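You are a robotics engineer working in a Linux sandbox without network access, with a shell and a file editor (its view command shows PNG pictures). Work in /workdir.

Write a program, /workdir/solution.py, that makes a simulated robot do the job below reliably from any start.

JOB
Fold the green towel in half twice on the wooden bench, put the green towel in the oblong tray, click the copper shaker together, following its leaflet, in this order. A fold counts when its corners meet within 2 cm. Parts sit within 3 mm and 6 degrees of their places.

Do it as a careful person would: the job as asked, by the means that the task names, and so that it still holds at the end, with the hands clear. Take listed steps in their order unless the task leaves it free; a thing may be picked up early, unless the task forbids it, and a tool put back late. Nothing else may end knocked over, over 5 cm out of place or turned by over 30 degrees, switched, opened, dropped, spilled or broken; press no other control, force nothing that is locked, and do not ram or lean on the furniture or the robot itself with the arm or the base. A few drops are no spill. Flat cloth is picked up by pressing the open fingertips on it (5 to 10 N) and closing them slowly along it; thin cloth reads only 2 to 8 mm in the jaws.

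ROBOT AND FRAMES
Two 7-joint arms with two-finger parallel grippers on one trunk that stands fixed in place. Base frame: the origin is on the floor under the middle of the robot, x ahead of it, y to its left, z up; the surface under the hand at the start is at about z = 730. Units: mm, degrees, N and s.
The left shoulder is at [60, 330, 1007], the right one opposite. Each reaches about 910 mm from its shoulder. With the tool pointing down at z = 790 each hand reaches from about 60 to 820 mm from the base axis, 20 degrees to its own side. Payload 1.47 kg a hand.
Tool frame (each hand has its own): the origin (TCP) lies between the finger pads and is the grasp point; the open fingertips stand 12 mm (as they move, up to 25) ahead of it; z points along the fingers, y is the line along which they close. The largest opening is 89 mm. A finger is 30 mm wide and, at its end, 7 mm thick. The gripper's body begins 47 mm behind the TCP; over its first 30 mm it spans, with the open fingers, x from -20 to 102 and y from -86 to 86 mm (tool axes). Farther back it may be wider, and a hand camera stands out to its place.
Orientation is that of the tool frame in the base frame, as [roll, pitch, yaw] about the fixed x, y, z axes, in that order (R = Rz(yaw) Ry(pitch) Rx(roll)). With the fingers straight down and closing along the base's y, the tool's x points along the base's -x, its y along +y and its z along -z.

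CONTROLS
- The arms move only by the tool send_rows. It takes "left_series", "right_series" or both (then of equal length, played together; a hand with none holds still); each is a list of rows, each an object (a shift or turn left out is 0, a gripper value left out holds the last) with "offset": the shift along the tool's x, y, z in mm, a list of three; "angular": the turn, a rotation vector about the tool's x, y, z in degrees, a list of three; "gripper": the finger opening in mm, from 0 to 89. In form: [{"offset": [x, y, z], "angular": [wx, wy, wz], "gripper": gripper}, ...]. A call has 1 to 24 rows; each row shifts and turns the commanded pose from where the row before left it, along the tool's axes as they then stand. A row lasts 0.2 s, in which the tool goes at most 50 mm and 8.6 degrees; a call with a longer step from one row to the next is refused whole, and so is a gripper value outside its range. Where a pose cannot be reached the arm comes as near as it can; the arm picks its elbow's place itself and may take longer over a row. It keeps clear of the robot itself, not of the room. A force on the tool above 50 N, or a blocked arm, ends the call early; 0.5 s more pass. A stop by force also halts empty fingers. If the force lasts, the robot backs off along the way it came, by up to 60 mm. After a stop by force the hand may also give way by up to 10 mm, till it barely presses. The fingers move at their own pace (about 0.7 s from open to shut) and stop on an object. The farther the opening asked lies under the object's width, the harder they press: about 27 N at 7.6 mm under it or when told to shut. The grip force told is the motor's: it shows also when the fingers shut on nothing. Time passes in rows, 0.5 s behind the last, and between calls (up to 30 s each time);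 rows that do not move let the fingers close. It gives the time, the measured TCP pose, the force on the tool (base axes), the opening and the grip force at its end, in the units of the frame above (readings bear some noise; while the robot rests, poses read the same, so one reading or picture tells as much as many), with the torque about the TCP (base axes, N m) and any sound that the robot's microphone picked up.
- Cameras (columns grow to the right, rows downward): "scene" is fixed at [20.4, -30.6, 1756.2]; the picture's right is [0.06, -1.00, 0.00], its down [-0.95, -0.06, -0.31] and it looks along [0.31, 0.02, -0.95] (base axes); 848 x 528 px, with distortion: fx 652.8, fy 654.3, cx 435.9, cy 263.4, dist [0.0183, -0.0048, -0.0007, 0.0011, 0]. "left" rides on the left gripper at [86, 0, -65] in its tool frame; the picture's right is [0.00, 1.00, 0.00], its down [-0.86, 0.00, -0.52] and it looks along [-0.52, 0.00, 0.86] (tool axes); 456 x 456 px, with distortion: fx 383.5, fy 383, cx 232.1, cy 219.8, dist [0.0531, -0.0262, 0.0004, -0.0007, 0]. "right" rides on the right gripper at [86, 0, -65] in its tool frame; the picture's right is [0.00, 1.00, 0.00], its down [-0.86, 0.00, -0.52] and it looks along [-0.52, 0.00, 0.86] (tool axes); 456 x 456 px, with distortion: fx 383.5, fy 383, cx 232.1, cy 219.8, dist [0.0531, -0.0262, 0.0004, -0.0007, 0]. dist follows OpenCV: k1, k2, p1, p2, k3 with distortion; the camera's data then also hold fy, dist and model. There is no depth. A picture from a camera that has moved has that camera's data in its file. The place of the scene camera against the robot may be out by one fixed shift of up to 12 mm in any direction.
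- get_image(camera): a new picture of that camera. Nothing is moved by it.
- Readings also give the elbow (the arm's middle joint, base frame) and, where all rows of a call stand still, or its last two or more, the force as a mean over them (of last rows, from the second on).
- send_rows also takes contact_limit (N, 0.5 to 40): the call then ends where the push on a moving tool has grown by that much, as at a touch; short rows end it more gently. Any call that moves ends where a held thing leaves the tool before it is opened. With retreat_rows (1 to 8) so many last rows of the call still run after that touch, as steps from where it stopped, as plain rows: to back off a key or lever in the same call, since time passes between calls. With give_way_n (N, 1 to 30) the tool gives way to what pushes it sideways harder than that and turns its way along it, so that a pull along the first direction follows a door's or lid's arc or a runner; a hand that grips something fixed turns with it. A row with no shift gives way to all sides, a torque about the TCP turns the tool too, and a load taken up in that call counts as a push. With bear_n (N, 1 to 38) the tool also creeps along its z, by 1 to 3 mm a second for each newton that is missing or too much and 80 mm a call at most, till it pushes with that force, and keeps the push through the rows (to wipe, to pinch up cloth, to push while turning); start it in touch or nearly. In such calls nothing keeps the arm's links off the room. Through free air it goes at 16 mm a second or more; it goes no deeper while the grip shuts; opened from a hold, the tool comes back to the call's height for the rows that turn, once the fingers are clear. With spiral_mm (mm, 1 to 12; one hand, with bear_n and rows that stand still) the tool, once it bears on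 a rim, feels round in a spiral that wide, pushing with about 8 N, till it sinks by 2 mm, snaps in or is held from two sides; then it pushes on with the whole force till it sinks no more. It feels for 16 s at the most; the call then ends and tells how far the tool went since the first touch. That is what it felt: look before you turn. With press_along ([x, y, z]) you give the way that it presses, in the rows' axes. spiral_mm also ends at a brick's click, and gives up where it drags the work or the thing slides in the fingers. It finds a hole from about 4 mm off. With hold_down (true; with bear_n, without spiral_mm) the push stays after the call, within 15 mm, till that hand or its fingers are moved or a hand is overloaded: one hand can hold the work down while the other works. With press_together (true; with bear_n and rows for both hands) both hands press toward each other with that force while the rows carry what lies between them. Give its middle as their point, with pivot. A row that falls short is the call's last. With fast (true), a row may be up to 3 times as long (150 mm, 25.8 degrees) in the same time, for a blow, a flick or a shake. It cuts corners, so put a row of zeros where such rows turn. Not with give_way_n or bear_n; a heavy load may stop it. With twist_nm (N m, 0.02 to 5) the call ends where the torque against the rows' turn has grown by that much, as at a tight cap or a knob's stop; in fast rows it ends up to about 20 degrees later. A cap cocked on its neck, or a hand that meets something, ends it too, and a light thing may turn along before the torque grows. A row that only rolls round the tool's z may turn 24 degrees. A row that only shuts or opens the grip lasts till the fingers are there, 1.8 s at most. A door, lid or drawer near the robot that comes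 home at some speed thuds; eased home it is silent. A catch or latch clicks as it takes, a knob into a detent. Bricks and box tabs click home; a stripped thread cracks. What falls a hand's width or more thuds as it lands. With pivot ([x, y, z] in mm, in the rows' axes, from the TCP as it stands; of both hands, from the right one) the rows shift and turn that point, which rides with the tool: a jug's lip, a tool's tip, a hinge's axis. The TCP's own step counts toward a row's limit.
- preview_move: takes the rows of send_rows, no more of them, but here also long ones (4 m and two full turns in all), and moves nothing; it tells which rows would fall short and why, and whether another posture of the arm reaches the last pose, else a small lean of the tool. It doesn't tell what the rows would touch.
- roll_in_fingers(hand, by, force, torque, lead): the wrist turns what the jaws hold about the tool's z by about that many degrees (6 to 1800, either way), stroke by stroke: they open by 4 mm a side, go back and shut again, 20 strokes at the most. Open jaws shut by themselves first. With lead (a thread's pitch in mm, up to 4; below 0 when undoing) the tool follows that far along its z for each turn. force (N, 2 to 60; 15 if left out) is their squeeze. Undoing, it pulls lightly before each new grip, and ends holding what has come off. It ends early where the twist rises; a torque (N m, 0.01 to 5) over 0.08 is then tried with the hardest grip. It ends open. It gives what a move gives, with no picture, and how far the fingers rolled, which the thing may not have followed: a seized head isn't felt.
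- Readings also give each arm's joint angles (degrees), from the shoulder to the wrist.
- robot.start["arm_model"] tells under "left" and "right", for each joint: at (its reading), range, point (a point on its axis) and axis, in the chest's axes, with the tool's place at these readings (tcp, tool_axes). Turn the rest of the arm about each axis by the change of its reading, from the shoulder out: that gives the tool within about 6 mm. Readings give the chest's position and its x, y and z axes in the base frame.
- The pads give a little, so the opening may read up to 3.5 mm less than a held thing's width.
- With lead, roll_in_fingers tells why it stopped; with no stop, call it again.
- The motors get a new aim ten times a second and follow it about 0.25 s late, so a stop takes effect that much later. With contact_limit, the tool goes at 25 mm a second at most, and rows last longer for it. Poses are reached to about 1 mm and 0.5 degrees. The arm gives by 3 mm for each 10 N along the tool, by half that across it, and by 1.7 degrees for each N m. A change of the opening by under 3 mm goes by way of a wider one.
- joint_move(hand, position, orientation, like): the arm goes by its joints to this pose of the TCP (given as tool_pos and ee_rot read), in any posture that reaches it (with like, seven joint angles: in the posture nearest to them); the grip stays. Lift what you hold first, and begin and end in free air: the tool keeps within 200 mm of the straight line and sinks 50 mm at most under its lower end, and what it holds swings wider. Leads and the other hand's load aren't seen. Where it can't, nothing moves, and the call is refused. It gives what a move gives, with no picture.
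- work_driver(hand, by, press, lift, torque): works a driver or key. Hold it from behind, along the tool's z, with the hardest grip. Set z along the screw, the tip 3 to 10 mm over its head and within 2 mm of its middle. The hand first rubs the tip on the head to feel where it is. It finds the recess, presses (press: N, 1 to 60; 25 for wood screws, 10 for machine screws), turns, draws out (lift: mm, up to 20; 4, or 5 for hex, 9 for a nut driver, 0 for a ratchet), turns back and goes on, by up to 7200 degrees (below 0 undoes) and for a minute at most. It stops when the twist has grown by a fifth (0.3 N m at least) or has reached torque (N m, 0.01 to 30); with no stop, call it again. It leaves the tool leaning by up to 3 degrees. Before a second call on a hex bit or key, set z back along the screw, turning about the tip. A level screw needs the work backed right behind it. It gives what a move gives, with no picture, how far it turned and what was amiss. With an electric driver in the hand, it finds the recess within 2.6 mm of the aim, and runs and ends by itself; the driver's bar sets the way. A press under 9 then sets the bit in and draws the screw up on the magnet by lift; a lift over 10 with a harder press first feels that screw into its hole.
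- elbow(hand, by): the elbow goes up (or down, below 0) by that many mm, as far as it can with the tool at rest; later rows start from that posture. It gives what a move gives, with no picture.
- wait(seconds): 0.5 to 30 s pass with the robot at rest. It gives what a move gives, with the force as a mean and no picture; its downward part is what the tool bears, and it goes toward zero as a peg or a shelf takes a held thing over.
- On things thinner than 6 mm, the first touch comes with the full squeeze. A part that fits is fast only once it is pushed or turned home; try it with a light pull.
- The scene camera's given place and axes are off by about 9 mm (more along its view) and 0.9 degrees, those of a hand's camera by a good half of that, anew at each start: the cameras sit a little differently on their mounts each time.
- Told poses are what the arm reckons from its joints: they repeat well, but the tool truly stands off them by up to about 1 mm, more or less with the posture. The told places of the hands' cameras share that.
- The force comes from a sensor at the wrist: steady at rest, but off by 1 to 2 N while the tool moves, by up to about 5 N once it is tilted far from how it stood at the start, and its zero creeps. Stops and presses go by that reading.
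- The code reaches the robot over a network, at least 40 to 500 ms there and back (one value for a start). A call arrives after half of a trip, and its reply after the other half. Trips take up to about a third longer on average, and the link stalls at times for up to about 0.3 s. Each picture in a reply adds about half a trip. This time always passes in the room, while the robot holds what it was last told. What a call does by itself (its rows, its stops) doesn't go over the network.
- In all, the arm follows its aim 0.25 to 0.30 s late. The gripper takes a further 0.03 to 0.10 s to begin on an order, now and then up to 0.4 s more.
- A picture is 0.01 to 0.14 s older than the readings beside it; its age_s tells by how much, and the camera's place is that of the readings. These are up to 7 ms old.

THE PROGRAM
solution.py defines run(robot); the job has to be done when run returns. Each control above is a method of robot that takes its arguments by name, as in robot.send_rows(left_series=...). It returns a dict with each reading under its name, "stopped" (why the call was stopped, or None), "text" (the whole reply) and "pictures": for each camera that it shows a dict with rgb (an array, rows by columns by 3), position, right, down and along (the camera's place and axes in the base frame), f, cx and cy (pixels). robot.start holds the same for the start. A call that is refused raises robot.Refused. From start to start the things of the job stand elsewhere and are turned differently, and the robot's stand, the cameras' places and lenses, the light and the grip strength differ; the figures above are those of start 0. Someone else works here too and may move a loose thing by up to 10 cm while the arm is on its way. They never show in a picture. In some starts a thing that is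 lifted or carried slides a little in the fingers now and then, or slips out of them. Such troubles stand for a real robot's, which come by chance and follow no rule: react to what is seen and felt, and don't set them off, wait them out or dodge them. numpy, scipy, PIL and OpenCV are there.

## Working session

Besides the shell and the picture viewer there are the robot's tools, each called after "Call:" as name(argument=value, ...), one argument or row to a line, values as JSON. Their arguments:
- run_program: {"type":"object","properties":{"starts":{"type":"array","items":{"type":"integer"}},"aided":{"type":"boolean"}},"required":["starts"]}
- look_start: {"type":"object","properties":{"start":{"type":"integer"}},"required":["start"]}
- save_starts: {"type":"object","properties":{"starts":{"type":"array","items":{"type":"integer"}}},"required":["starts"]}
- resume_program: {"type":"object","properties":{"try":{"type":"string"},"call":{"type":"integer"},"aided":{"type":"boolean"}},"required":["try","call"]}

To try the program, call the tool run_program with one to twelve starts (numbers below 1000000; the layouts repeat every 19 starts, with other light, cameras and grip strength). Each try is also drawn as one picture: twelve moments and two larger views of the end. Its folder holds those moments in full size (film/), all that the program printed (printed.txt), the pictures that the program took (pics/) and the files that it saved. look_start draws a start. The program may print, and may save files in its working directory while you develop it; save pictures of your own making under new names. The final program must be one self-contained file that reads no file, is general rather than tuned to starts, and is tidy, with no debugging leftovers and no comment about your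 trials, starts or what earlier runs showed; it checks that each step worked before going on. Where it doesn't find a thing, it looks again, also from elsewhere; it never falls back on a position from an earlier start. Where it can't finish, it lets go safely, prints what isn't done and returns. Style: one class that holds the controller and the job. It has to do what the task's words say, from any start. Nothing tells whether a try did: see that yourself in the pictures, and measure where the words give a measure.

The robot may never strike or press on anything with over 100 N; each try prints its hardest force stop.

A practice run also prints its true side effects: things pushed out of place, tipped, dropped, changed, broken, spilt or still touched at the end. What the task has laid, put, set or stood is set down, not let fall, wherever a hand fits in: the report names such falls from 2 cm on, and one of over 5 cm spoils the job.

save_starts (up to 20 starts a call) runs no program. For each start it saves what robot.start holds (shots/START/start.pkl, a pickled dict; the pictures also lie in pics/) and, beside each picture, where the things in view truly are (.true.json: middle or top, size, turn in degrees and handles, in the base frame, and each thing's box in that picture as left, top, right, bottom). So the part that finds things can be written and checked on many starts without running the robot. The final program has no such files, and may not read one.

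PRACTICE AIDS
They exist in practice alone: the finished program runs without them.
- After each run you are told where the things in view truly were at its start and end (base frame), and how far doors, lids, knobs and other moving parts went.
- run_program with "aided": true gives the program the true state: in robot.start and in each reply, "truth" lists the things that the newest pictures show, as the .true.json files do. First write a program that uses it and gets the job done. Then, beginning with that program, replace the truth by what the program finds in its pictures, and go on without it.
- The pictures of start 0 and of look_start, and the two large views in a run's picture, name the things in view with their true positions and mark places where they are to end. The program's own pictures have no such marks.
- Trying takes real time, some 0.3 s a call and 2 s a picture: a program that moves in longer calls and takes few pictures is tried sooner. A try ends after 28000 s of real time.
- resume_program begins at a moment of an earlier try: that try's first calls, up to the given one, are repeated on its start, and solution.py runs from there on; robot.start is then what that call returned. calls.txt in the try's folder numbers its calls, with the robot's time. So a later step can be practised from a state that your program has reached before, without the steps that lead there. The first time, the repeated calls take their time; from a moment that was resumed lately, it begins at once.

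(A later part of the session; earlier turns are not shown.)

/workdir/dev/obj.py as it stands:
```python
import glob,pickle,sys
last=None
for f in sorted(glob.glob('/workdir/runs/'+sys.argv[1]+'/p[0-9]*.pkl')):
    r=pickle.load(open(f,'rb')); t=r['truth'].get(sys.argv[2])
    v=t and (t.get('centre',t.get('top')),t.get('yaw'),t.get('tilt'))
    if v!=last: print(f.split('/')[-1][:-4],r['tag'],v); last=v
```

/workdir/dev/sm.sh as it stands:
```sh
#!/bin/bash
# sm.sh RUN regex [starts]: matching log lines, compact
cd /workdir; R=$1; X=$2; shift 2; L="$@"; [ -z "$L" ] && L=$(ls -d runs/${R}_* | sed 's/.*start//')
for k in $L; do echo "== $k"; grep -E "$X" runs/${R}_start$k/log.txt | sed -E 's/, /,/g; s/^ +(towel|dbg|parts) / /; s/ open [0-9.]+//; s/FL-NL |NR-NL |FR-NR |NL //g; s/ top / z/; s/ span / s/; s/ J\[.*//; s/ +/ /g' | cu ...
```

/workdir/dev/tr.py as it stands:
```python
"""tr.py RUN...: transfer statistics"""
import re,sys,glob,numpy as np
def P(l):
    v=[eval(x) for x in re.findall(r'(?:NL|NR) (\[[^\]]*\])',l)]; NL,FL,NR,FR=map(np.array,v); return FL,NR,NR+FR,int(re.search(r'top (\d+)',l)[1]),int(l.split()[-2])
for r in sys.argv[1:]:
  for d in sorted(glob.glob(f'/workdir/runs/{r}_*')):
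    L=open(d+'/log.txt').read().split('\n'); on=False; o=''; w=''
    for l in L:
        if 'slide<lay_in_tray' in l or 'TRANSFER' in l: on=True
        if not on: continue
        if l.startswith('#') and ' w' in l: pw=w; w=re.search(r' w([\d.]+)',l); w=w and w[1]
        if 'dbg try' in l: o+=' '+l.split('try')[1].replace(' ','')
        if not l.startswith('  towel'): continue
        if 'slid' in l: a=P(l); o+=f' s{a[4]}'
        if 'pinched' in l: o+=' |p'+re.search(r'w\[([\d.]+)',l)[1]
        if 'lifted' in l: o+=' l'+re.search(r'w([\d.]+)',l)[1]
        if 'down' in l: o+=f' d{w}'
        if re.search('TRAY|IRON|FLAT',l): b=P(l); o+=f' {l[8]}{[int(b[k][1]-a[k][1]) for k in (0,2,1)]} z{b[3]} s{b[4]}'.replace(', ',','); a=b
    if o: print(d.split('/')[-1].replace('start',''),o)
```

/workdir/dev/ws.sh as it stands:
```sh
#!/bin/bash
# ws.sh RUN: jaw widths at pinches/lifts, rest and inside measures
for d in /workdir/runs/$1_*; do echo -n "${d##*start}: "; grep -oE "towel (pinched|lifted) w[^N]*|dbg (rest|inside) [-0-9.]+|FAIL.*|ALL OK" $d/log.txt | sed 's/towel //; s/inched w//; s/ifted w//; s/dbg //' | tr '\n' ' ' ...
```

Call:
run_program(
  starts=[10,1,6,9,11,17,18,2,4,8],
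  aided=true,
)

```text
start 10: the program ran to its end; ended at 200 s after 91 calls; force stops 0; side effects: none; picture: runs/032_start10/film.png
truly, at the start (base frame, mm): green towel middle [451.0, 96.0, 731.0], its own corners [[603.0, 313.0, 731.0], [307.0, 310.0, 734.0], [302.0, -111.0, 731.0], [602.0, -110.0, 732.0]], 100% lying open; wooden bench top [549.0, -201.0, 730.0], turned 90.0 degrees; tray top [432.0, 408.0, 734.0], turned -91.0 degrees; shaker boot middle [479.0, -192.0, 739.0], turned -111.0 degrees; shaker tin middle [436.0, -315.0, 774.0], turned -77.0 degrees; strainer middle [346.0, -190.0, 737.0], turned 67.0 degrees; shaker dome middle [568.0, -259.0, 751.0], turned -180.0 degrees; shaker cap middle [281.0, -282.0, 739.0], turned -101.0 degrees; blue box inner wall middle [428.0, -401.0, 731.0], turned to 0.0 degrees (shut 90.0, open 0.0); blue box wall top middle [428.0, -428.0, 731.0], turned to -0.0 degrees (shut 90.0, open 0.0); blue box front wall middle [428.0, -455.0, 731.0], turned to -0.0 degrees (shut 90.0, open 0.0); blue box right front ear middle [313.0, -454.0, 731.0], turned to -0.0 degrees (shut 90.0, open 0.0); shaker leaflet middle [752.0, -120.0, 863.0], turned -90.0 degrees; brandy middle [612.0, -380.0, 739.0], turned -90.0 degrees; blue box left front ear middle [544.0, -454.0, 731.0], turned to -0.0 degrees (shut 90.0, open 0.0); oblong tray middle [432.0, 408.0, 740.0], turned -91.0 degrees
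truly, at the end (base frame, mm): green towel middle [350.0, 47.0, 734.0], its own corners [[281.0, 255.0, 735.0], [290.0, 250.0, 731.0], [320.0, -169.0, 731.0], [274.0, -126.0, 731.0]], 43% lying open; wooden bench top [549.0, -201.0, 730.0], turned 90.0 degrees; tray top [319.0, 394.0, 735.0], turned -145.0 degrees; shaker boot middle [479.0, -192.0, 739.0], turned -111.0 degrees; shaker tin middle [436.0, -315.0, 774.0], turned -77.0 degrees; strainer middle [346.0, -190.0, 737.0], turned 67.0 degrees; shaker dome middle [568.0, -259.0, 751.0], turned -180.0 degrees; shaker cap middle [281.0, -282.0, 739.0], turned -101.0 degrees; blue box right front ear middle [313.0, -454.0, 731.0], turned to -0.0 degrees (shut 90.0, open 0.0); oblong tray middle [319.0, 394.0, 741.0], turned -145.0 degrees; blue box right side middle [313.0, -566.0, 731.0], turned to 0.0 degrees (shut 90.0, open 0.0); blue box front wall middle [428.0, -455.0, 731.0], turned to -0.0 degrees (shut 90.0, open 0.0); blue box wall top middle [428.0, -428.0, 731.0], turned to -0.0 degrees (shut 90.0, open 0.0); blue box inner wall middle [428.0, -401.0, 731.0], turned to 0.0 degrees (shut 90.0, open 0.0); ring handle middle [405.0, 630.0, 760.0], turned 90.0 degrees; blue box middle [428.0, -566.0, 731.0], turned -180.0 degrees
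truly, parts that move: blue box inner wall turns from 90 (shut) to 0 (open) degrees: 0 at the start, 0 to 0 on the way, 0 at the end; blue box wall top turns from 90 (shut) to 0 (open) degrees: -0 at the start, -0 to -0 on the way, -0 at the end; blue box front wall turns from 90 (shut) to 0 (open) degrees: -0 at the start, -0 to -0 on the way, -0 at the end; blue box right front ear turns from 90 (shut) to 0 (open) degrees: -0 at the start, -0 to -0 on the way, -0 at the end; blue box left front ear turns from 90 (shut) to 0 (open) degrees: -0 at the start, -0 to -0 on the way, -0 at the end; blue box right side turns from 90 (shut) to 0 (open) degrees: 0 at the start, 0 to 0 on the way, 0 at the end; blue box right back ear turns from 90 (shut) to 0 (open) degrees: 0 at the start, 0 to 0 on the way, 0 at the end; blue box back wall turns from 90 (shut) to 0 (open) degrees: -0 at the start, -0 to -0 on the way, -0 at the end

start 1: the program ran to its end; ended at 286 s after 137 calls; force stops 0; side effects: none; picture: runs/032_start1/film.png
truly, at the start (base frame, mm): green towel middle [537.0, 39.0, 731.0], its own corners [[690.0, 255.0, 731.0], [390.0, 253.0, 731.0], [390.0, -170.0, 731.0], [690.0, -166.0, 732.0]], 100% lying open; wooden bench top [649.0, -251.0, 730.0], turned 90.0 degrees; tray top [541.0, 354.0, 734.0], turned -89.0 degrees; shaker boot middle [499.0, -354.0, 739.0], turned -81.0 degrees; shaker tin middle [654.0, -279.0, 774.0], turned 81.0 degrees; strainer middle [495.0, -266.0, 737.0], turned -4.0 degrees; shaker dome middle [405.0, -267.0, 751.0], turned -80.0 degrees; shaker cap middle [381.0, -362.0, 739.0], turned -176.0 degrees; blue box inner wall middle [528.0, -451.0, 731.0], turned to 0.0 degrees (shut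 90.0, open 0.0); blue box wall top middle [528.0, -478.0, 731.0], turned to -0.0 degrees (shut 90.0, open 0.0); blue box front wall middle [528.0, -505.0, 731.0], turned to -0.0 degrees (shut 90.0, open 0.0); blue box right front ear middle [413.0, -504.0, 731.0], turned to -0.0 degrees (shut 90.0, open 0.0); brandy middle [712.0, -429.0, 739.0], turned -90.0 degrees; blue box left front ear middle [644.0, -504.0, 731.0], turned to -0.0 degrees (shut 90.0, open 0.0); oblong tray middle [541.0, 354.0, 740.0], turned -89.0 degrees; curacao middle [712.0, -534.0, 739.0], turned -90.0 degrees
truly, at the end (base frame, mm): green towel middle [542.0, 373.0, 741.0], its own corners [[442.0, 301.0, 737.0], [447.0, 302.0, 735.0], [437.0, 324.0, 742.0], [434.0, 308.0, 737.0]], 26% lying open; tray top [542.0, 361.0, 734.0], turned -91.0 degrees; shaker boot middle [499.0, -354.0, 739.0], turned -81.0 degrees; shaker tin middle [654.0, -279.0, 774.0], turned 81.0 degrees; strainer middle [495.0, -266.0, 737.0], turned -4.0 degrees; shaker dome middle [405.0, -267.0, 751.0], turned -80.0 degrees; shaker cap middle [381.0, -362.0, 739.0], turned -176.0 degrees; blue box right side middle [413.0, -616.0, 731.0], turned to 0.0 degrees (shut 90.0, open 0.0); ring handle middle [505.0, 580.0, 760.0], turned 90.0 degrees; blue box inner wall middle [528.0, -451.0, 731.0], turned to 0.0 degrees (shut 90.0, open 0.0); oblong tray middle [542.0, 361.0, 740.0], turned -91.0 degrees; cover ring middle [505.0, 655.0, 736.0], turned 90.0 degrees; green shot cup middle [590.0, 580.0, 758.0], turned 90.0 degrees
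truly, parts that move: blue box inner wall turns from 90 (shut) to 0 (open) degrees: 0 at the start, 0 to 0 on the way, 0 at the end; blue box wall top turns from 90 (shut) to 0 (open) degrees: -0 at the start, -0 to -0 on the way, -0 at the end; blue box front wall turns from 90 (shut) to 0 (open) degrees: -0 at the start, -0 to -0 on the way, -0 at the end; blue box right front ear turns from 90 (shut) to 0 (open) degrees: -0 at the start, -0 to -0 on the way, -0 at the end; blue box left front ear turns from 90 (shut) to 0 (open) degrees: -0 at the start, -0 to -0 on the way, -0 at the end; blue box right side turns from 90 (shut) to 0 (open) degrees: 0 at the start, 0 to 0 on the way, 0 at the end; blue box left side turns from 90 (shut) to 0 (open) degrees: 0 at the start, 0 to 0 on the way, 0 at the end

start 6: the program ran to its end; ended at 290 s after 125 calls; force stops 0; side effects: none; picture: runs/032_start6/film.png
truly, at the start (base frame, mm): green towel middle [421.0, 38.0, 731.0], its own corners [[579.0, 252.0, 731.0], [279.0, 256.0, 731.0], [270.0, -167.0, 731.0], [569.0, -170.0, 732.0]], 100% lying open; wooden bench top [499.0, -251.0, 730.0], turned 90.0 degrees; tray top [390.0, 373.0, 734.0], turned -92.0 degrees; shaker boot middle [387.0, -353.0, 739.0], turned 180.0 degrees; shaker tin middle [287.0, -370.0, 774.0], turned 55.0 degrees; strainer middle [227.0, -257.0, 737.0], turned 58.0 degrees; shaker dome middle [480.0, -324.0, 751.0], turned -130.0 degrees; shaker cap middle [328.0, -254.0, 739.0], turned 73.0 degrees; blue box inner wall middle [378.0, -451.0, 731.0], turned to 0.0 degrees (shut 90.0, open 0.0); blue box wall top middle [378.0, -478.0, 731.0], turned to -0.0 degrees (shut 90.0, open 0.0); blue box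 front wall middle [378.0, -505.0, 731.0], turned to -0.0 degrees (shut 90.0, open 0.0); blue box right front ear middle [263.0, -504.0, 731.0], turned to -0.0 degrees (shut 90.0, open 0.0); blue box left front ear middle [494.0, -504.0, 731.0], turned to -0.0 degrees (shut 90.0, open 0.0); brandy middle [562.0, -430.0, 739.0], turned -90.0 degrees; blue box middle [378.0, -616.0, 731.0], turned -180.0 degrees; curacao middle [562.0, -535.0, 739.0], turned -90.0 degrees
truly, at the end (base frame, mm): green towel middle [393.0, 383.0, 739.0], its own corners [[287.0, 326.0, 737.0], [292.0, 320.0, 735.0], [285.0, 336.0, 740.0], [280.0, 328.0, 738.0]], 27% lying open; wooden bench top [499.0, -251.0, 730.0], turned 90.0 degrees; tray top [390.0, 373.0, 734.0], turned -92.0 degrees; shaker boot middle [387.0, -353.0, 739.0], turned 180.0 degrees; shaker tin middle [287.0, -370.0, 774.0], turned 55.0 degrees; strainer middle [227.0, -257.0, 737.0], turned 58.0 degrees; shaker dome middle [480.0, -324.0, 751.0], turned -130.0 degrees; shaker cap middle [328.0, -254.0, 739.0], turned 73.0 degrees; ring handle middle [355.0, 580.0, 760.0], turned 90.0 degrees; blue box right front ear middle [263.0, -504.0, 731.0], turned to -0.0 degrees (shut 90.0, open 0.0); blue box wall top middle [378.0, -478.0, 731.0], turned to -0.0 degrees (shut 90.0, open 0.0); blue box inner wall middle [378.0, -451.0, 731.0], turned to 0.0 degrees (shut 90.0, open 0.0); blue box front wall middle [378.0, -505.0, 731.0], turned to -0.0 degrees (shut 90.0, open 0.0); oblong tray middle [390.0, 373.0, 740.0], turned -92.0 degrees; green shot cup middle [440.0, 580.0, 758.0], turned 90.0 degrees; blue box right side middle [263.0, -616.0, 731.0], turned to 0.0 degrees (shut 90.0, open 0.0)
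truly, parts that move: blue box inner wall turns from 90 (shut) to 0 (open) degrees: 0 at the start, 0 to 0 on the way, 0 at the end; blue box wall top turns from 90 (shut) to 0 (open) degrees: -0 at the start, -0 to -0 on the way, -0 at the end; blue box front wall turns from 90 (shut) to 0 (open) degrees: -0 at the start, -0 to -0 on the way, -0 at the end; blue box right front ear turns from 90 (shut) to 0 (open) degrees: -0 at the start, -0 to -0 on the way, -0 at the end; blue box left front ear turns from 90 (shut) to 0 (open) degrees: -0 at the start, -0 to -0 on the way, -0 at the end; blue box right side turns from 90 (shut) to 0 (open) degrees: 0 at the start, 0 to 0 on the way, 0 at the end; blue box left side turns from 90 (shut) to 0 (open) degrees: 0 at the start, 0 to 0 on the way, 0 at the end

start 9: the program ran to its end; ended at 231 s after 116 calls; force stops 0; side effects: none; picture: runs/032_start9/film.png
truly, at the start (base frame, mm): green towel middle [534.0, 84.0, 731.0], its own corners [[697.0, 295.0, 731.0], [397.0, 305.0, 731.0], [378.0, -117.0, 731.0], [678.0, -127.0, 732.0]], 100% lying open; wooden bench top [649.0, -201.0, 730.0], turned 90.0 degrees; tray top [559.0, 409.0, 734.0], turned -90.0 degrees; shaker boot middle [574.0, -214.0, 739.0], turned 88.0 degrees; shaker tin middle [545.0, -310.0, 774.0], turned -145.0 degrees; strainer middle [430.0, -239.0, 737.0], turned 93.0 degrees; shaker dome middle [692.0, -240.0, 751.0], turned 143.0 degrees; shaker cap middle [414.0, -318.0, 739.0], turned 138.0 degrees; blue box inner wall middle [528.0, -401.0, 731.0], turned to 0.0 degrees (shut 90.0, open 0.0); blue box wall top middle [528.0, -428.0, 731.0], turned to -0.0 degrees (shut 90.0, open 0.0); blue box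 right front ear middle [413.0, -454.0, 731.0], turned to -0.0 degrees (shut 90.0, open 0.0); blue box front wall middle [528.0, -455.0, 731.0], turned to -0.0 degrees (shut 90.0, open 0.0); blue box left front ear middle [644.0, -454.0, 731.0], turned to -0.0 degrees (shut 90.0, open 0.0); brandy middle [712.0, -379.0, 739.0], turned -90.0 degrees; blue box right side middle [413.0, -566.0, 731.0], turned to 0.0 degrees (shut 90.0, open 0.0); blue box middle [528.0, -566.0, 731.0], turned -180.0 degrees
truly, at the end (base frame, mm): green towel middle [562.0, 421.0, 739.0], its own corners [[457.0, 359.0, 737.0], [462.0, 357.0, 735.0], [460.0, 366.0, 742.0], [453.0, 361.0, 739.0]], 26% lying open; wooden bench top [649.0, -201.0, 730.0], turned 90.0 degrees; tray top [561.0, 418.0, 734.0], turned -93.0 degrees; shaker boot middle [574.0, -214.0, 739.0], turned 88.0 degrees; shaker tin middle [545.0, -310.0, 774.0], turned -145.0 degrees; strainer middle [430.0, -239.0, 737.0], turned 93.0 degrees; shaker dome middle [692.0, -240.0, 751.0], turned 143.0 degrees; shaker cap middle [414.0, -318.0, 739.0], turned 138.0 degrees; blue box right front ear middle [413.0, -454.0, 731.0], turned to -0.0 degrees (shut 90.0, open 0.0); blue box right side middle [413.0, -566.0, 731.0], turned to 0.0 degrees (shut 90.0, open 0.0); blue box front wall middle [528.0, -455.0, 731.0], turned to -0.0 degrees (shut 90.0, open 0.0); blue box wall top middle [528.0, -428.0, 731.0], turned to -0.0 degrees (shut 90.0, open 0.0); ring handle middle [505.0, 630.0, 760.0], turned 90.0 degrees; blue box right back ear middle [413.0, -676.0, 731.0], turned to 0.0 degrees (shut 90.0, open 0.0); blue box inner wall middle [528.0, -401.0, 731.0], turned to 0.0 degrees (shut 90.0, open 0.0); blue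 box middle [528.0, -566.0, 731.0], turned -180.0 degrees
truly, parts that move: blue box inner wall turns from 90 (shut) to 0 (open) degrees: 0 at the start, 0 to 0 on the way, 0 at the end; blue box wall top turns from 90 (shut) to 0 (open) degrees: -0 at the start, -0 to -0 on the way, -0 at the end; blue box right front ear turns from 90 (shut) to 0 (open) degrees: -0 at the start, -0 to -0 on the way, -0 at the end; blue box front wall turns from 90 (shut) to 0 (open) degrees: -0 at the start, -0 to -0 on the way, -0 at the end; blue box left front ear turns from 90 (shut) to 0 (open) degrees: -0 at the start, -0 to -0 on the way, -0 at the end; blue box right side turns from 90 (shut) to 0 (open) degrees: 0 at the start, 0 to 0 on the way, 0 at the end; blue box right back ear turns from 90 (shut) to 0 (open) degrees: 0 at the start, 0 to 0 on the way, 0 at the end; blue box back wall turns from 90 (shut) to 0 (open) degrees: -0 at the start, -0 to -0 on the way, -0 at the end

start 11: the program ran to its end; ended at 246 s after 118 calls; force stops 0; side effects: none; picture: runs/032_start11/film.png
truly, at the start (base frame, mm): green towel middle [455.0, 79.0, 731.0], its own corners [[613.0, 294.0, 731.0], [312.0, 297.0, 731.0], [304.0, -126.0, 731.0], [604.0, -129.0, 732.0]], 100% lying open; wooden bench top [549.0, -201.0, 730.0], turned 90.0 degrees; tray top [468.0, 415.0, 734.0], turned -89.0 degrees; shaker boot middle [399.0, -235.0, 739.0], turned 20.0 degrees; shaker tin middle [576.0, -190.0, 774.0], turned -179.0 degrees; strainer middle [301.0, -185.0, 737.0], turned -153.0 degrees; shaker dome middle [519.0, -306.0, 751.0], turned 52.0 degrees; shaker cap middle [339.0, -308.0, 739.0], turned 168.0 degrees; shaker leaflet middle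 [750.0, -113.0, 863.0], turned -90.0 degrees; blue box inner wall middle [428.0, -401.0, 731.0], turned to 0.0 degrees (shut 90.0, open 0.0); blue box wall top middle [428.0, -428.0, 731.0], turned to -0.0 degrees (shut 90.0, open 0.0); blue box front wall middle [428.0, -455.0, 731.0], turned to -0.0 degrees (shut 90.0, open 0.0); blue box right front ear middle [313.0, -454.0, 731.0], turned to -0.0 degrees (shut 90.0, open 0.0); brandy middle [612.0, -380.0, 739.0], turned -90.0 degrees; blue box left front ear middle [544.0, -454.0, 731.0], turned to -0.0 degrees (shut 90.0, open 0.0); oblong tray middle [468.0, 415.0, 740.0], turned -89.0 degrees
truly, at the end (base frame, mm): green towel middle [471.0, 421.0, 738.0], its own corners [[365.0, 359.0, 737.0], [370.0, 361.0, 735.0], [365.0, 376.0, 743.0], [356.0, 367.0, 739.0]], 27% lying open; wooden bench top [549.0, -201.0, 730.0], turned 90.0 degrees; tray top [468.0, 418.0, 734.0], turned -89.0 degrees; shaker boot middle [399.0, -235.0, 739.0], turned 20.0 degrees; shaker tin middle [576.0, -190.0, 774.0], turned -179.0 degrees; strainer middle [301.0, -185.0, 737.0], turned -153.0 degrees; shaker dome middle [519.0, -306.0, 751.0], turned 52.0 degrees; shaker cap middle [339.0, -308.0, 739.0], turned 168.0 degrees; blue box right front ear middle [313.0, -454.0, 731.0], turned to -0.0 degrees (shut 90.0, open 0.0); blue box right side middle [313.0, -566.0, 731.0], turned to 0.0 degrees (shut 90.0, open 0.0); blue box front wall middle [428.0, -455.0, 731.0], turned to -0.0 degrees (shut 90.0, open 0.0); blue box wall top middle [428.0, -428.0, 731.0], turned to -0.0 degrees (shut 90.0, open 0.0); blue box inner wall middle [428.0, -401.0, 731.0], turned to 0.0 degrees (shut 90.0, open 0.0); ring handle middle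 [405.0, 630.0, 760.0], turned 90.0 degrees; blue box middle [428.0, -566.0, 731.0], turned -180.0 degrees; oblong tray middle [468.0, 418.0, 740.0], turned -89.0 degrees
truly, parts that move: blue box inner wall turns from 90 (shut) to 0 (open) degrees: 0 at the start, 0 to 0 on the way, 0 at the end; blue box wall top turns from 90 (shut) to 0 (open) degrees: -0 at the start, -0 to -0 on the way, -0 at the end; blue box front wall turns from 90 (shut) to 0 (open) degrees: -0 at the start, -0 to -0 on the way, -0 at the end; blue box right front ear turns from 90 (shut) to 0 (open) degrees: -0 at the start, -0 to -0 on the way, -0 at the end; blue box left front ear turns from 90 (shut) to 0 (open) degrees: -0 at the start, -0 to -0 on the way, -0 at the end; blue box right side turns from 90 (shut) to 0 (open) degrees: 0 at the start, 0 to 0 on the way, 0 at the end; blue box right back ear turns from 90 (shut) to 0 (open) degrees: 0 at the start, 0 to 0 on the way, 0 at the end; blue box back wall turns from 90 (shut) to 0 (open) degrees: -0 at the start, -0 to -0 on the way, -0 at the end

start 17: the program ran to its end; ended at 266 s after 134 calls; force stops 0; side effects: none; picture: runs/032_start17/film.png
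truly, at the start (base frame, mm): green towel middle [568.0, -44.0, 731.0], its own corners [[721.0, 174.0, 731.0], [421.0, 170.0, 731.0], [422.0, -253.0, 731.0], [722.0, -248.0, 732.0]], 100% lying open; wooden bench top [699.0, -301.0, 730.0], turned 90.0 degrees; tray top [625.0, 328.0, 734.0], turned -89.0 degrees; shaker boot middle [447.0, -424.0, 739.0], turned -21.0 degrees; shaker tin middle [736.0, -310.0, 774.0], turned 73.0 degrees; strainer middle [454.0, -289.0, 737.0], turned -71.0 degrees; shaker dome middle [568.0, -296.0, 751.0], turned -158.0 degrees; shaker cap middle [533.0, -380.0, 739.0], turned 162.0 degrees; blue box right front ear middle [462.0, -554.0, 731.0], turned to -0.0 degrees (shut 90.0, open 0.0); blue box inner wall middle [578.0, -501.0, 731.0], turned to 0.0 degrees (shut 90.0, open 0.0); blue box wall top middle [578.0, -528.0, 731.0], turned to -0.0 degrees (shut 90.0, open 0.0); blue box front wall middle [578.0, -556.0, 731.0], turned to -0.0 degrees (shut 90.0, open 0.0); oblong tray middle [625.0, 328.0, 740.0], turned -89.0 degrees; blue box right side middle [462.0, -666.0, 731.0], turned to 0.0 degrees (shut 90.0, open 0.0); blue box left front ear middle [694.0, -554.0, 731.0], turned to -0.0 degrees (shut 90.0, open 0.0); blue box middle [578.0, -666.0, 731.0], turned 180.0 degrees
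truly, at the end (base frame, mm): green towel middle [631.0, 331.0, 738.0], its own corners [[525.0, 267.0, 736.0], [529.0, 265.0, 735.0], [529.0, 267.0, 742.0], [524.0, 264.0, 738.0]], 27% lying open; wooden bench top [699.0, -301.0, 730.0], turned 90.0 degrees; tray top [625.0, 328.0, 734.0], turned -89.0 degrees; shaker boot middle [447.0, -424.0, 739.0], turned -21.0 degrees; shaker tin middle [736.0, -310.0, 774.0], turned 73.0 degrees; strainer middle [454.0, -289.0, 737.0], turned -71.0 degrees; shaker dome middle [568.0, -296.0, 751.0], turned -158.0 degrees; shaker cap middle [533.0, -380.0, 739.0], turned 162.0 degrees; blue box right front ear middle [462.0, -554.0, 731.0], turned to -0.0 degrees (shut 90.0, open 0.0); ring handle middle [555.0, 530.0, 760.0], turned 90.0 degrees; blue box right side middle [462.0, -666.0, 731.0], turned to 0.0 degrees (shut 90.0, open 0.0); blue box inner wall middle [578.0, -501.0, 731.0], turned to 0.0 degrees (shut 90.0, open 0.0); blue box wall top middle [578.0, -528.0, 731.0], turned to -0.0 degrees (shut 90.0, open 0.0); cover ring middle [555.0, 605.0, 736.0], turned 90.0 degrees; blue box front wall middle [578.0, -556.0, 731.0], turned to -0.0 degrees (shut 90.0, open 0.0)
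truly, parts that move: blue box right front ear turns from 90 (shut) to 0 (open) degrees: -0 at the start, -0 to -0 on the way, -0 at the end; blue box inner wall turns from 90 (shut) to 0 (open) degrees: 0 at the start, 0 to 0 on the way, 0 at the end; blue box wall top turns from 90 (shut) to 0 (open) degrees: -0 at the start, -0 to -0 on the way, -0 at the end; blue box front wall turns from 90 (shut) to 0 (open) degrees: -0 at the start, -0 to -0 on the way, -0 at the end; blue box right side turns from 90 (shut) to 0 (open) degrees: 0 at the start, 0 to 0 on the way, 0 at the end; blue box left front ear turns from 90 (shut) to 0 (open) degrees: -0 at the start, -0 to -0 on the way, -0 at the end

start 18: the program ran to its end; ended at 274 s after 119 calls; force stops 0; side effects: none; picture: runs/032_start18/film.png
truly, at the start (base frame, mm): green towel middle [543.0, 72.0, 731.0], its own corners [[708.0, 281.0, 731.0], [409.0, 295.0, 731.0], [385.0, -127.0, 731.0], [684.0, -141.0, 732.0]], 100% lying open; wooden bench top [649.0, -201.0, 730.0], turned 90.0 degrees; tray top [513.0, 420.0, 734.0], turned -86.0 degrees; shaker boot middle [648.0, -273.0, 739.0], turned 91.0 degrees; shaker tin middle [570.0, -189.0, 774.0], turned 19.0 degrees; strainer middle [557.0, -331.0, 737.0], turned 17.0 degrees; shaker dome middle [436.0, -205.0, 751.0], turned 147.0 degrees; shaker cap middle [453.0, -335.0, 739.0], turned -124.0 degrees; blue box inner wall middle [528.0, -401.0, 731.0], turned to 0.0 degrees (shut 90.0, open 0.0); blue box wall top middle [528.0, -428.0, 731.0], turned to -0.0 degrees (shut 90.0, open 0.0); blue box right front ear middle [413.0, -454.0, 731.0], turned to -0.0 degrees (shut 90.0, open 0.0); blue box front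 wall middle [528.0, -455.0, 731.0], turned to -0.0 degrees (shut 90.0, open 0.0); blue box left front ear middle [644.0, -454.0, 731.0], turned to -0.0 degrees (shut 90.0, open 0.0); brandy middle [712.0, -379.0, 739.0], turned -90.0 degrees; blue box right side middle [413.0, -566.0, 731.0], turned to 0.0 degrees (shut 90.0, open 0.0); blue box middle [528.0, -566.0, 731.0], turned -180.0 degrees
truly, at the end (base frame, mm): green towel middle [518.0, 419.0, 741.0], its own corners [[417.0, 350.0, 737.0], [421.0, 350.0, 735.0], [420.0, 352.0, 740.0], [415.0, 349.0, 738.0]], 25% lying open; wooden bench top [649.0, -201.0, 730.0], turned 90.0 degrees; tray top [513.0, 420.0, 734.0], turned -86.0 degrees; shaker boot middle [648.0, -273.0, 739.0], turned 91.0 degrees; shaker tin middle [570.0, -189.0, 774.0], turned 19.0 degrees; strainer middle [557.0, -331.0, 737.0], turned 17.0 degrees; shaker dome middle [436.0, -205.0, 751.0], turned 147.0 degrees; shaker cap middle [453.0, -335.0, 739.0], turned -124.0 degrees; blue box right front ear middle [413.0, -454.0, 731.0], turned to -0.0 degrees (shut 90.0, open 0.0); blue box right side middle [413.0, -566.0, 731.0], turned to 0.0 degrees (shut 90.0, open 0.0); oblong tray middle [513.0, 420.0, 740.0], turned -86.0 degrees; blue box front wall middle [528.0, -455.0, 731.0], turned to -0.0 degrees (shut 90.0, open 0.0); blue box wall top middle [528.0, -428.0, 731.0], turned to -0.0 degrees (shut 90.0, open 0.0); ring handle middle [505.0, 630.0, 760.0], turned 90.0 degrees; blue box right back ear middle [413.0, -676.0, 731.0], turned to 0.0 degrees (shut 90.0, open 0.0); blue box inner wall middle [528.0, -401.0, 731.0], turned to 0.0 degrees (shut 90.0, open 0.0)
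truly, parts that move: blue box inner wall turns from 90 (shut) to 0 (open) degrees: 0 at the start, 0 to 0 on the way, 0 at the end; blue box wall top turns from 90 (shut) to 0 (open) degrees: -0 at the start, -0 to -0 on the way, -0 at the end; blue box right front ear turns from 90 (shut) to 0 (open) degrees: -0 at the start, -0 to -0 on the way, -0 at the end; blue box front wall turns from 90 (shut) to 0 (open) degrees: -0 at the start, -0 to -0 on the way, -0 at the end; blue box left front ear turns from 90 (shut) to 0 (open) degrees: -0 at the start, -0 to -0 on the way, -0 at the end; blue box right side turns from 90 (shut) to 0 (open) degrees: 0 at the start, 0 to 0 on the way, 0 at the end; blue box right back ear turns from 90 (shut) to 0 (open) degrees: 0 at the start, 0 to 0 on the way, 0 at the end; blue box back wall turns from 90 (shut) to 0 (open) degrees: -0 at the start, -0 to -0 on the way, -0 at the end

start 2: the program ran to its end; ended at 263 s after 124 calls; force stops 0; side effects: none; picture: runs/032_start2/film.png
truly, at the start (base frame, mm): green towel middle [505.0, 29.0, 731.0], its own corners [[663.0, 244.0, 731.0], [362.0, 247.0, 731.0], [354.0, -176.0, 731.0], [654.0, -179.0, 732.0]], 100% lying open; wooden bench top [599.0, -251.0, 730.0], turned 90.0 degrees; shaker boot middle [463.0, -249.0, 739.0], turned -140.0 degrees; shaker tin middle [456.0, -364.0, 774.0], turned 99.0 degrees; strainer middle [349.0, -268.0, 737.0], turned 23.0 degrees; shaker dome middle [591.0, -318.0, 751.0], turned -44.0 degrees; shaker cap middle [616.0, -224.0, 739.0], turned 118.0 degrees; blue box inner wall middle [478.0, -451.0, 731.0], turned to 0.0 degrees (shut 90.0, open 0.0); blue box wall top middle [478.0, -478.0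, 731.0], turned to -0.0 degrees (shut 90.0, open 0.0); blue box right front ear middle [363.0, -504.0, 731.0], turned to -0.0 degrees (shut 90.0, open 0.0); blue box front wall middle [478.0, -505.0, 731.0], turned to -0.0 degrees (shut 90.0, open 0.0); blue box left front ear middle [594.0, -504.0, 731.0], turned to -0.0 degrees (shut 90.0, open 0.0); blue box right side middle [363.0, -616.0, 731.0], turned to 0.0 degrees (shut 90.0, open 0.0); brandy middle [662.0, -429.0, 739.0], turned -90.0 degrees; blue box middle [478.0, -616.0, 731.0], turned -180.0 degrees
truly, at the end (base frame, mm): green towel middle [492.0, 369.0, 740.0], its own corners [[390.0, 308.0, 736.0], [401.0, 311.0, 735.0], [384.0, 310.0, 744.0], [384.0, 302.0, 738.0]], 25% lying open; wooden bench top [599.0, -251.0, 730.0], turned 90.0 degrees; tray top [499.0, 364.0, 734.0], turned -93.0 degrees; shaker boot middle [463.0, -249.0, 739.0], turned -140.0 degrees; shaker tin middle [456.0, -364.0, 774.0], turned 99.0 degrees; strainer middle [349.0, -268.0, 737.0], turned 23.0 degrees; shaker dome middle [591.0, -318.0, 751.0], turned -44.0 degrees; shaker cap middle [616.0, -224.0, 739.0], turned 118.0 degrees; blue box right front ear middle [363.0, -504.0, 731.0], turned to -0.0 degrees (shut 90.0, open 0.0); ring handle middle [455.0, 580.0, 760.0], turned 90.0 degrees; blue box right side middle [363.0, -616.0, 731.0], turned to 0.0 degrees (shut 90.0, open 0.0); blue box wall top middle [478.0, -478.0, 731.0], turned to -0.0 degrees (shut 90.0, open 0.0); blue box inner wall middle [478.0, -451.0, 731.0], turned to 0.0 degrees (shut 90.0, open 0.0); blue box front wall middle [478.0, -505.0, 731.0], turned to -0.0 degrees (shut 90.0, open 0.0); oblong tray middle [499.0, 364.0, 740.0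], turned -93.0 degrees; blue box middle [478.0, -616.0, 731.0], turned -180.0 degrees
truly, parts that move: blue box inner wall turns from 90 (shut) to 0 (open) degrees: 0 at the start, 0 to 0 on the way, 0 at the end; blue box wall top turns from 90 (shut) to 0 (open) degrees: -0 at the start, -0 to -0 on the way, -0 at the end; blue box right front ear turns from 90 (shut) to 0 (open) degrees: -0 at the start, -0 to -0 on the way, -0 at the end; blue box front wall turns from 90 (shut) to 0 (open) degrees: -0 at the start, -0 to -0 on the way, -0 at the end; blue box left front ear turns from 90 (shut) to 0 (open) degrees: -0 at the start, -0 to -0 on the way, -0 at the end; blue box right side turns from 90 (shut) to 0 (open) degrees: 0 at the start, 0 to 0 on the way, 0 at the end; blue box back wall turns from 90 (shut) to 0 (open) degrees: -0 at the start, -0 to -0 on the way, -0 at the end

start 4: the program ran to its end; ended at 290 s after 137 calls; force stops 0; side effects: none; picture: runs/032_start4/film.png
truly, at the start (base frame, mm): green towel middle [455.0, 29.0, 731.0], its own corners [[613.0, 244.0, 731.0], [312.0, 247.0, 731.0], [304.0, -176.0, 731.0], [604.0, -179.0, 732.0]], 100% lying open; wooden bench top [549.0, -251.0, 730.0], turned 90.0 degrees; shaker boot middle [462.0, -243.0, 739.0], turned 174.0 degrees; shaker tin middle [525.0, -385.0, 774.0], turned 73.0 degrees; strainer middle [342.0, -294.0, 737.0], turned 156.0 degrees; shaker dome middle [570.0, -266.0, 751.0], turned 119.0 degrees; shaker cap middle [361.0, -215.0, 739.0], turned -96.0 degrees; shaker leaflet middle [737.0, -161.0, 863.0], turned -89.0 degrees; blue box inner wall middle [428.0, -451.0, 731.0], turned to 0.0 degrees (shut 90.0, open 0.0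); blue box wall top middle [428.0, -478.0, 731.0], turned to -0.0 degrees (shut 90.0, open 0.0); blue box front wall middle [428.0, -505.0, 731.0], turned to -0.0 degrees (shut 90.0, open 0.0); blue box left front ear middle [544.0, -504.0, 731.0], turned to -0.0 degrees (shut 90.0, open 0.0); brandy middle [612.0, -430.0, 739.0], turned -90.0 degrees; curacao middle [612.0, -535.0, 739.0], turned -90.0 degrees; blue box right front ear middle [313.0, -504.0, 731.0], turned to -0.0 degrees (shut 90.0, open 0.0); blue box middle [428.0, -616.0, 731.0], turned -180.0 degrees
truly, at the end (base frame, mm): green towel middle [430.0, 361.0, 739.0], its own corners [[323.0, 299.0, 736.0], [326.0, 296.0, 735.0], [325.0, 311.0, 744.0], [320.0, 303.0, 738.0]], 26% lying open; wooden bench top [549.0, -251.0, 730.0], turned 90.0 degrees; tray top [428.0, 363.0, 734.0], turned -94.0 degrees; shaker boot middle [462.0, -243.0, 739.0], turned 174.0 degrees; shaker tin middle [525.0, -385.0, 774.0], turned 73.0 degrees; strainer middle [342.0, -294.0, 737.0], turned 156.0 degrees; shaker dome middle [570.0, -266.0, 751.0], turned 119.0 degrees; shaker cap middle [361.0, -215.0, 739.0], turned -96.0 degrees; blue box right front ear middle [313.0, -504.0, 731.0], turned to -0.0 degrees (shut 90.0, open 0.0); ring handle middle [405.0, 580.0, 760.0], turned 90.0 degrees; blue box wall top middle [428.0, -478.0, 731.0], turned to -0.0 degrees (shut 90.0, open 0.0); blue box inner wall middle [428.0, -451.0, 731.0], turned to 0.0 degrees (shut 90.0, open 0.0); blue box front wall middle [428.0, -505.0, 731.0], turned to -0.0 degrees (shut 90.0, open 0.0); blue box right side middle [313.0, -616.0, 731.0], turned to 0.0 degrees (shut 90.0, open 0.0); oblong tray middle [428.0, 363.0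, 740.0], turned -94.0 degrees; green shot cup middle [490.0, 580.0, 758.0], turned 90.0 degrees
truly, parts that move: blue box inner wall turns from 90 (shut) to 0 (open) degrees: 0 at the start, 0 to 0 on the way, 0 at the end; blue box wall top turns from 90 (shut) to 0 (open) degrees: -0 at the start, -0 to -0 on the way, -0 at the end; blue box front wall turns from 90 (shut) to 0 (open) degrees: -0 at the start, -0 to -0 on the way, -0 at the end; blue box left front ear turns from 90 (shut) to 0 (open) degrees: -0 at the start, -0 to -0 on the way, -0 at the end; blue box right front ear turns from 90 (shut) to 0 (open) degrees: -0 at the start, -0 to -0 on the way, -0 at the end; blue box left side turns from 90 (shut) to 0 (open) degrees: 0 at the start, 0 to 0 on the way, 0 at the end; blue box right side turns from 90 (shut) to 0 (open) degrees: 0 at the start, 0 to 0 on the way, 0 at the end; blue box right back ear turns from 90 (shut) to 0 (open) degrees: 0 at the start, 0 to 0 on the way, 0 at the end

start 8: the program ran to its end; ended at 257 s after 132 calls; force stops 0; side effects: none; picture: runs/032_start8/film.png
truly, at the start (base frame, mm): green towel middle [605.0, -71.0, 731.0], its own corners [[763.0, 144.0, 731.0], [462.0, 147.0, 731.0], [454.0, -276.0, 731.0], [754.0, -279.0, 732.0]], 100% lying open; wooden bench top [699.0, -351.0, 730.0], turned 90.0 degrees; shaker boot middle [582.0, -407.0, 739.0], turned -4.0 degrees; shaker tin middle [494.0, -433.0, 774.0], turned 82.0 degrees; strainer middle [498.0, -350.0, 737.0], turned -172.0 degrees; shaker dome middle [674.0, -408.0, 751.0], turned 83.0 degrees; shaker cap middle [574.0, -480.0, 739.0], turned -71.0 degrees; blue box right front ear middle [463.0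, -604.0, 731.0], turned to -0.0 degrees (shut 90.0, open 0.0); blue box inner wall middle [578.0, -551.0, 731.0], turned to 0.0 degrees (shut 90.0, open 0.0); blue box wall top middle [578.0, -578.0, 731.0], turned to -0.0 degrees (shut 90.0, open 0.0); blue box front wall middle [578.0, -605.0, 731.0], turned to -0.0 degrees (shut 90.0, open 0.0); blue box right side middle [463.0, -716.0, 731.0], turned to 0.0 degrees (shut 90.0, open 0.0); oblong tray middle [581.0, 280.0, 740.0], turned -90.0 degrees; blue box middle [578.0, -716.0, 731.0], turned -180.0 degrees; blue box left front ear middle [694.0, -604.0, 731.0], turned to -0.0 degrees (shut 90.0, open 0.0); brandy middle [762.0, -529.0, 739.0], turned -90.0 degrees
truly, at the end (base frame, mm): green towel middle [585.0, 287.0, 741.0], its own corners [[484.0, 214.0, 737.0], [488.0, 215.0, 735.0], [489.0, 224.0, 742.0], [485.0, 216.0, 738.0]], 26% lying open; wooden bench top [699.0, -351.0, 730.0], turned 90.0 degrees; tray top [582.0, 280.0, 734.0], turned -90.0 degrees; shaker boot middle [582.0, -407.0, 739.0], turned -4.0 degrees; shaker tin middle [494.0, -433.0, 774.0], turned 82.0 degrees; strainer middle [498.0, -350.0, 737.0], turned -172.0 degrees; shaker dome middle [674.0, -408.0, 751.0], turned 83.0 degrees; shaker cap middle [574.0, -480.0, 739.0], turned -71.0 degrees; blue box right front ear middle [463.0, -604.0, 731.0], turned to -0.0 degrees (shut 90.0, open 0.0); ring handle middle [555.0, 480.0, 760.0], turned 90.0 degrees; cover ring middle [555.0, 555.0, 736.0], turned 90.0 degrees; blue box inner wall middle [578.0, -551.0, 731.0], turned to 0.0 degrees (shut 90.0, open 0.0); foot collar middle [555.0, 630.0, 745.0], turned 90.0 degrees; blue box right side middle [463.0, -716.0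, 731.0], turned to 0.0 degrees (shut 90.0, open 0.0); blue box wall top middle [578.0, -578.0, 731.0], turned to -0.0 degrees (shut 90.0, open 0.0); blue box front wall middle [578.0, -605.0, 731.0], turned to -0.0 degrees (shut 90.0, open 0.0)
truly, parts that move: blue box right front ear turns from 90 (shut) to 0 (open) degrees: -0 at the start, -0 to -0 on the way, -0 at the end; blue box inner wall turns from 90 (shut) to 0 (open) degrees: 0 at the start, 0 to 0 on the way, 0 at the end; blue box wall top turns from 90 (shut) to 0 (open) degrees: -0 at the start, -0 to -0 on the way, -0 at the end; blue box front wall turns from 90 (shut) to 0 (open) degrees: -0 at the start, -0 to -0 on the way, -0 at the end; blue box right side turns from 90 (shut) to 0 (open) degrees: 0 at the start, 0 to 0 on the way, 0 at the end; blue box left front ear turns from 90 (shut) to 0 (open) degrees: -0 at the start, -0 to -0 on the way, -0 at the end
```

```bash
cd /workdir/dev; python3 tr.py 032; ./ws.sh 032; W=100 ./sm.sh 032 'towel (FOLD|slid|TRAY|IRON|FLAT)' 1 9 11; W=170 ./sm.sh 032 '^  towel|dbg free|slide<pull_free\] B|FAIL' 10; python3 obj.py 032_start10 tray
```

```text
032_1  s14 |p6.7 l5.6 d5.6 T[3,4,-2] z775 s14 I[0,1,-5] z770 s15 F[1,7,29] z763 s25
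032_11  s13 |p9.0 l7.7 d7.7 T[6,6,4] z760 s15 I[1,1,-1] z758 s15 F[0,3,11] z756 s18
032_17  s15 |p7.6 l7.2 d7.2 T[12,11,12] z760 s8 I[0,1,1] z758 s7 F[0,0,0] z755 s7
032_18  s11 |p11.6 l10.8 d10.8 T[6,4,4] z771 s8 I[0,-1,2] z768 s7 F[1,1,3] z765 s7
032_2  s14 |p8.8 l7.6 d7.6 T[3,2,0] z767 s13 I[-3,-11,-37] z779 s32 F[2,2,29] z763 s19
032_4  s14 |p12.0 l10.4 d10.8 T[14,14,16] z766 s17 I[1,2,1] z760 s17 F[0,1,1] z759 s18
032_6  s15 |p7.0 l7.0 d7.4 T[19,20,14] z765 s13 I[0,1,2] z761 s15 F[0,0,5] z756 s18
032_8  s10 |p12.8 l12.1 d12.1 T[4,7,7] z768 s9 I[1,0,2] z767 s8 F[0,1,5] z763 s12
032_9  s10 |p8.8 l7.1 d7.1 T[8,7,5] z764 s9 I[0,0,0] z764 s9 F[2,3,5] z755 s12
1: p[2.9, 2.9] p[8.3] rest 999 p[6.7] l5.6 inside -19.84 inside -19.69 inside -3.14 ALL OK 
10: p[7.1, 2.8] p[4.3, 5.3] FAIL the corners of the first fold do not meet 
11: p[2.9, 2.9] p[9.0] rest 999 p[9.0] l7.7 inside -6.0 inside -5.88 inside -4.95 ALL OK 
17: p[4.2, 3.0] p[7.2] rest 999 p[7.6] l7.2 inside -17.94 inside -18.73 inside -17.95 ALL OK 
18: p[4.0, 4.0] p[8.4] rest 999 p[11.6] l10.8 inside -15.74 inside -13.81 inside -15.68 ALL OK 
2: p[2.8, 4.0] p[7.6] rest 999 p[8.8] l7.6 inside -14.38 inside -9.23 inside -16.06 ALL OK 
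4: p[4.0, 2.9] p[5.6] rest 999 p[12.0] l10.4 inside -17.22 inside -16.71 inside -17.27 ALL OK 
6: p[3.5, 4.3] p[6.6] rest 999 p[7.0] l7.0 inside -3.59 inside -5.24 inside -4.11 ALL OK 
8: p[2.7, 2.7] p[7.1] rest 999 p[12.8] l12.1 inside -19.15 inside -18.53 inside -13.21 ALL OK 
9: p[4.1, 3.2] p[7.1] rest 999 p[8.8] l7.1 inside -16.71 inside -16.65 inside -15.22 ALL OK 
== 1
 slid [ -0. -20.] [398,240,731] [299,-3,0] [-5,-423,0] [300,5,1] z734 s518 518
 slid [-12. 0.] [385,241,731] [300,-1,0] [-4,-423,0] [300,1,1] z732 s520 520
 FOLD1 [373,238,731] [-4,3,7] [4,-420,0] [-7,8,6] z747 s423 423
 FOLD2 [375,235,731] [-4,3,2] [1,8,9] [-6,5,-4] z751 s15 14
 slid [ 97. -70.] [449,7,731] [-2,-5,2] [-7,0,9] [-5,-6,-4] z751 s14 13
 TRAY [445,302,735] [-4,-2,1] [-7,-2,7] [-7,0,-4] z775 s14 14
 IRON [446,301,735] [-5,-2,2] [-7,-7,6] [-8,6,-3] z770 s15 15
 FLAT [447,302,735] [-5,-1,2] [-10,22,7] [-3,-16,-5] z763 s25 24
== 9
 FOLD1 [388,305,731] [-8,0,6] [-17,-421,0] [-4,6,6] z746 s421 421
 FOLD2 [391,303,731] [-8,0,2] [-1,-1,8] [-5,5,-2] z749 s9 8
 slid [ 95. -73.] [441,67,731] [0,-8,2] [2,-1,7] [-7,-5,-1] z751 s10 9
 TRAY [459,354,735] [-3,0,2] [0,4,7] [-7,-3,-2] z764 s9 8
 IRON [460,354,735] [-4,0,2] [-2,4,7] [-6,-3,-3] z764 s9 8
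 FLAT [462,357,735] [-5,2,2] [-2,9,7] [-7,-5,-3] z755 s12 10
== 11
 FOLD1 [301,294,731] [-10,0,5] [3,-419,0] [-9,6,4] z746 s419 419
 FOLD2 [305,298,731] [-10,1,1] [1,1,9] [-5,8,-5] z752 s14 11
 slid [ 99. -73.] [371,63,731] [-1,-9,1] [-1,1,9] [-8,-5,-5] z755 s13 10
 TRAY [369,361,735] [-5,-3,2] [-4,5,10] [-10,-3,-6] z760 s15 14
 IRON [370,360,735] [-6,-2,2] [-8,4,8] [-6,-1,-4] z758 s15 14
 FLAT [370,361,735] [-5,-2,2] [-5,15,8] [-9,-9,-4] z756 s18 17
== 10
 free -4.55
#32 [slide<pull_free] B t=68.8 l [394.5,375.8,753.0] [88,0,0] F[-1.3,-1.1,1.4] w70.1 g0.1
 slid [ -1. -20.] [307,296,731] [295,17,2] [0,-416,0] [298,11,1] z737 s524 524
 free -1.01
#42 [slide<pull_free] B t=91.7 l [473.4,373.8,752.5] [88,0,0] F[-4.0,1.7,11.9] w71.9 g4.2
 slid [ -1. -20.] [313,293,731] [284,10,0] [-2,-417,0] [297,12,1] z737 s514 514
 free 2.59
#53 [slide<pull_free] B t=115.7 l [474.6,371.7,752.1] [89,0,0] F[-3.7,-2.3,17.0] w72.8 g6.5
 slid [ -1. -20.] [312,270,731] [284,31,3] [27,-419,0] [229,33,2] z754 s518 518
 free 5.99
 pinched w[7.1,2.8] [311,271,731] [272,16,23] [33,-420,0] [222,52,8] z754 s498 497
 down [310,271,731] [267,12,28] [33,-419,0] [219,48,11] z759 s491 490
 opened [310,271,731] [286,30,8] [33,-419,0] [228,42,0] z752 s515 515
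 pinched w[4.3,5.3] [309,270,731] [268,23,23] [37,-419,0] [196,48,3] z756 s499 499
 over [304,259,731] [55,-1,46] [11,-419,0] [65,39,46] z798 s423 420
 down [304,253,731] [32,-7,8] [3,-421,0] [41,35,9] z765 s421 421
 opened [302,253,731] [41,-6,36] [5,-421,0] [66,40,4] z767 s421 421
 FOLD1 [290,250,731] [-9,5,4] [30,-419,0] [-46,43,0] z759 s426 426
FAIL the corners of the first fold do not meet
p001_scene find_towel<do ([432.0, 408.0, 734.0], -91.0, None)
p014_right view_from_above<survey_towel ([433.0, 405.0, 734.0], -93.0, None)
p015_right view_from_above<survey_towel ([433.0, 403.0, 734.0], -93.0, None)
p017_left sight_corner<first_fold ([326.0, 394.0, 742.0], -126.0, None)
p019_left view_from_above<survey_towel ([319.0, 394.0, 735.0], -145.0, None)
```

```bash
cd /workdir/dev; grep -E 'slide<pull_free\] B' ../runs/032_start10/log.txt | sed -E 's/J\[[^]]*\]//g' | cut -c1-230; python3 - <<'E'
import cv2,numpy as np
ims=[cv2.imread(f'/workdir/runs/032_start10/{n}.png') for n in('p014_right','p015_right','p017_left','p019_left')]
cv2.imwrite('/workdir/my/a.png',cv2.resize(np.vstack([np.hstack(ims[:2]),np.hstack(ims[2:])]),None,fx=1.25,fy=1.25))
E
```

```text
#32 [slide<pull_free] B t=68.8 l [394.5, 375.8, 753.0] [88, 0, 0] F[-1.3, -1.1, 1.4] w70.1 g0.1  M[0.15, -0.11, -0.01] | r [349.7, -58.0, 751.3] [88, 0, 0] F[0.2, 0.1, 2.1] w70.1 g0.1  M[-0.04, 0.05, 0.0]
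#42 [slide<pull_free] B t=91.7 l [473.4, 373.8, 752.5] [88, 0, 0] F[-4.0, 1.7, 11.9] w71.9 g4.2  M[0.06, 0.12, -0.2] | r [550.6, -60.0, 750.6] [89, 0, 0] F[0.6, 5.7, 7.6] w71.3 g1.5  M[0.1, -0.08, 0.05]
#53 [slide<pull_free] B t=115.7 l [474.6, 371.7, 752.1] [89, 0, 0] F[-3.7, -2.3, 17.0] w72.8 g6.5  M[0.07, 0.49, 0.2] | r [553.8, -68.6, 745.0] [89, 0, 0] F[0.5, 4.9, 8.6] w74.1 g3.0  M[0.05, 0.03, 0.0]
```

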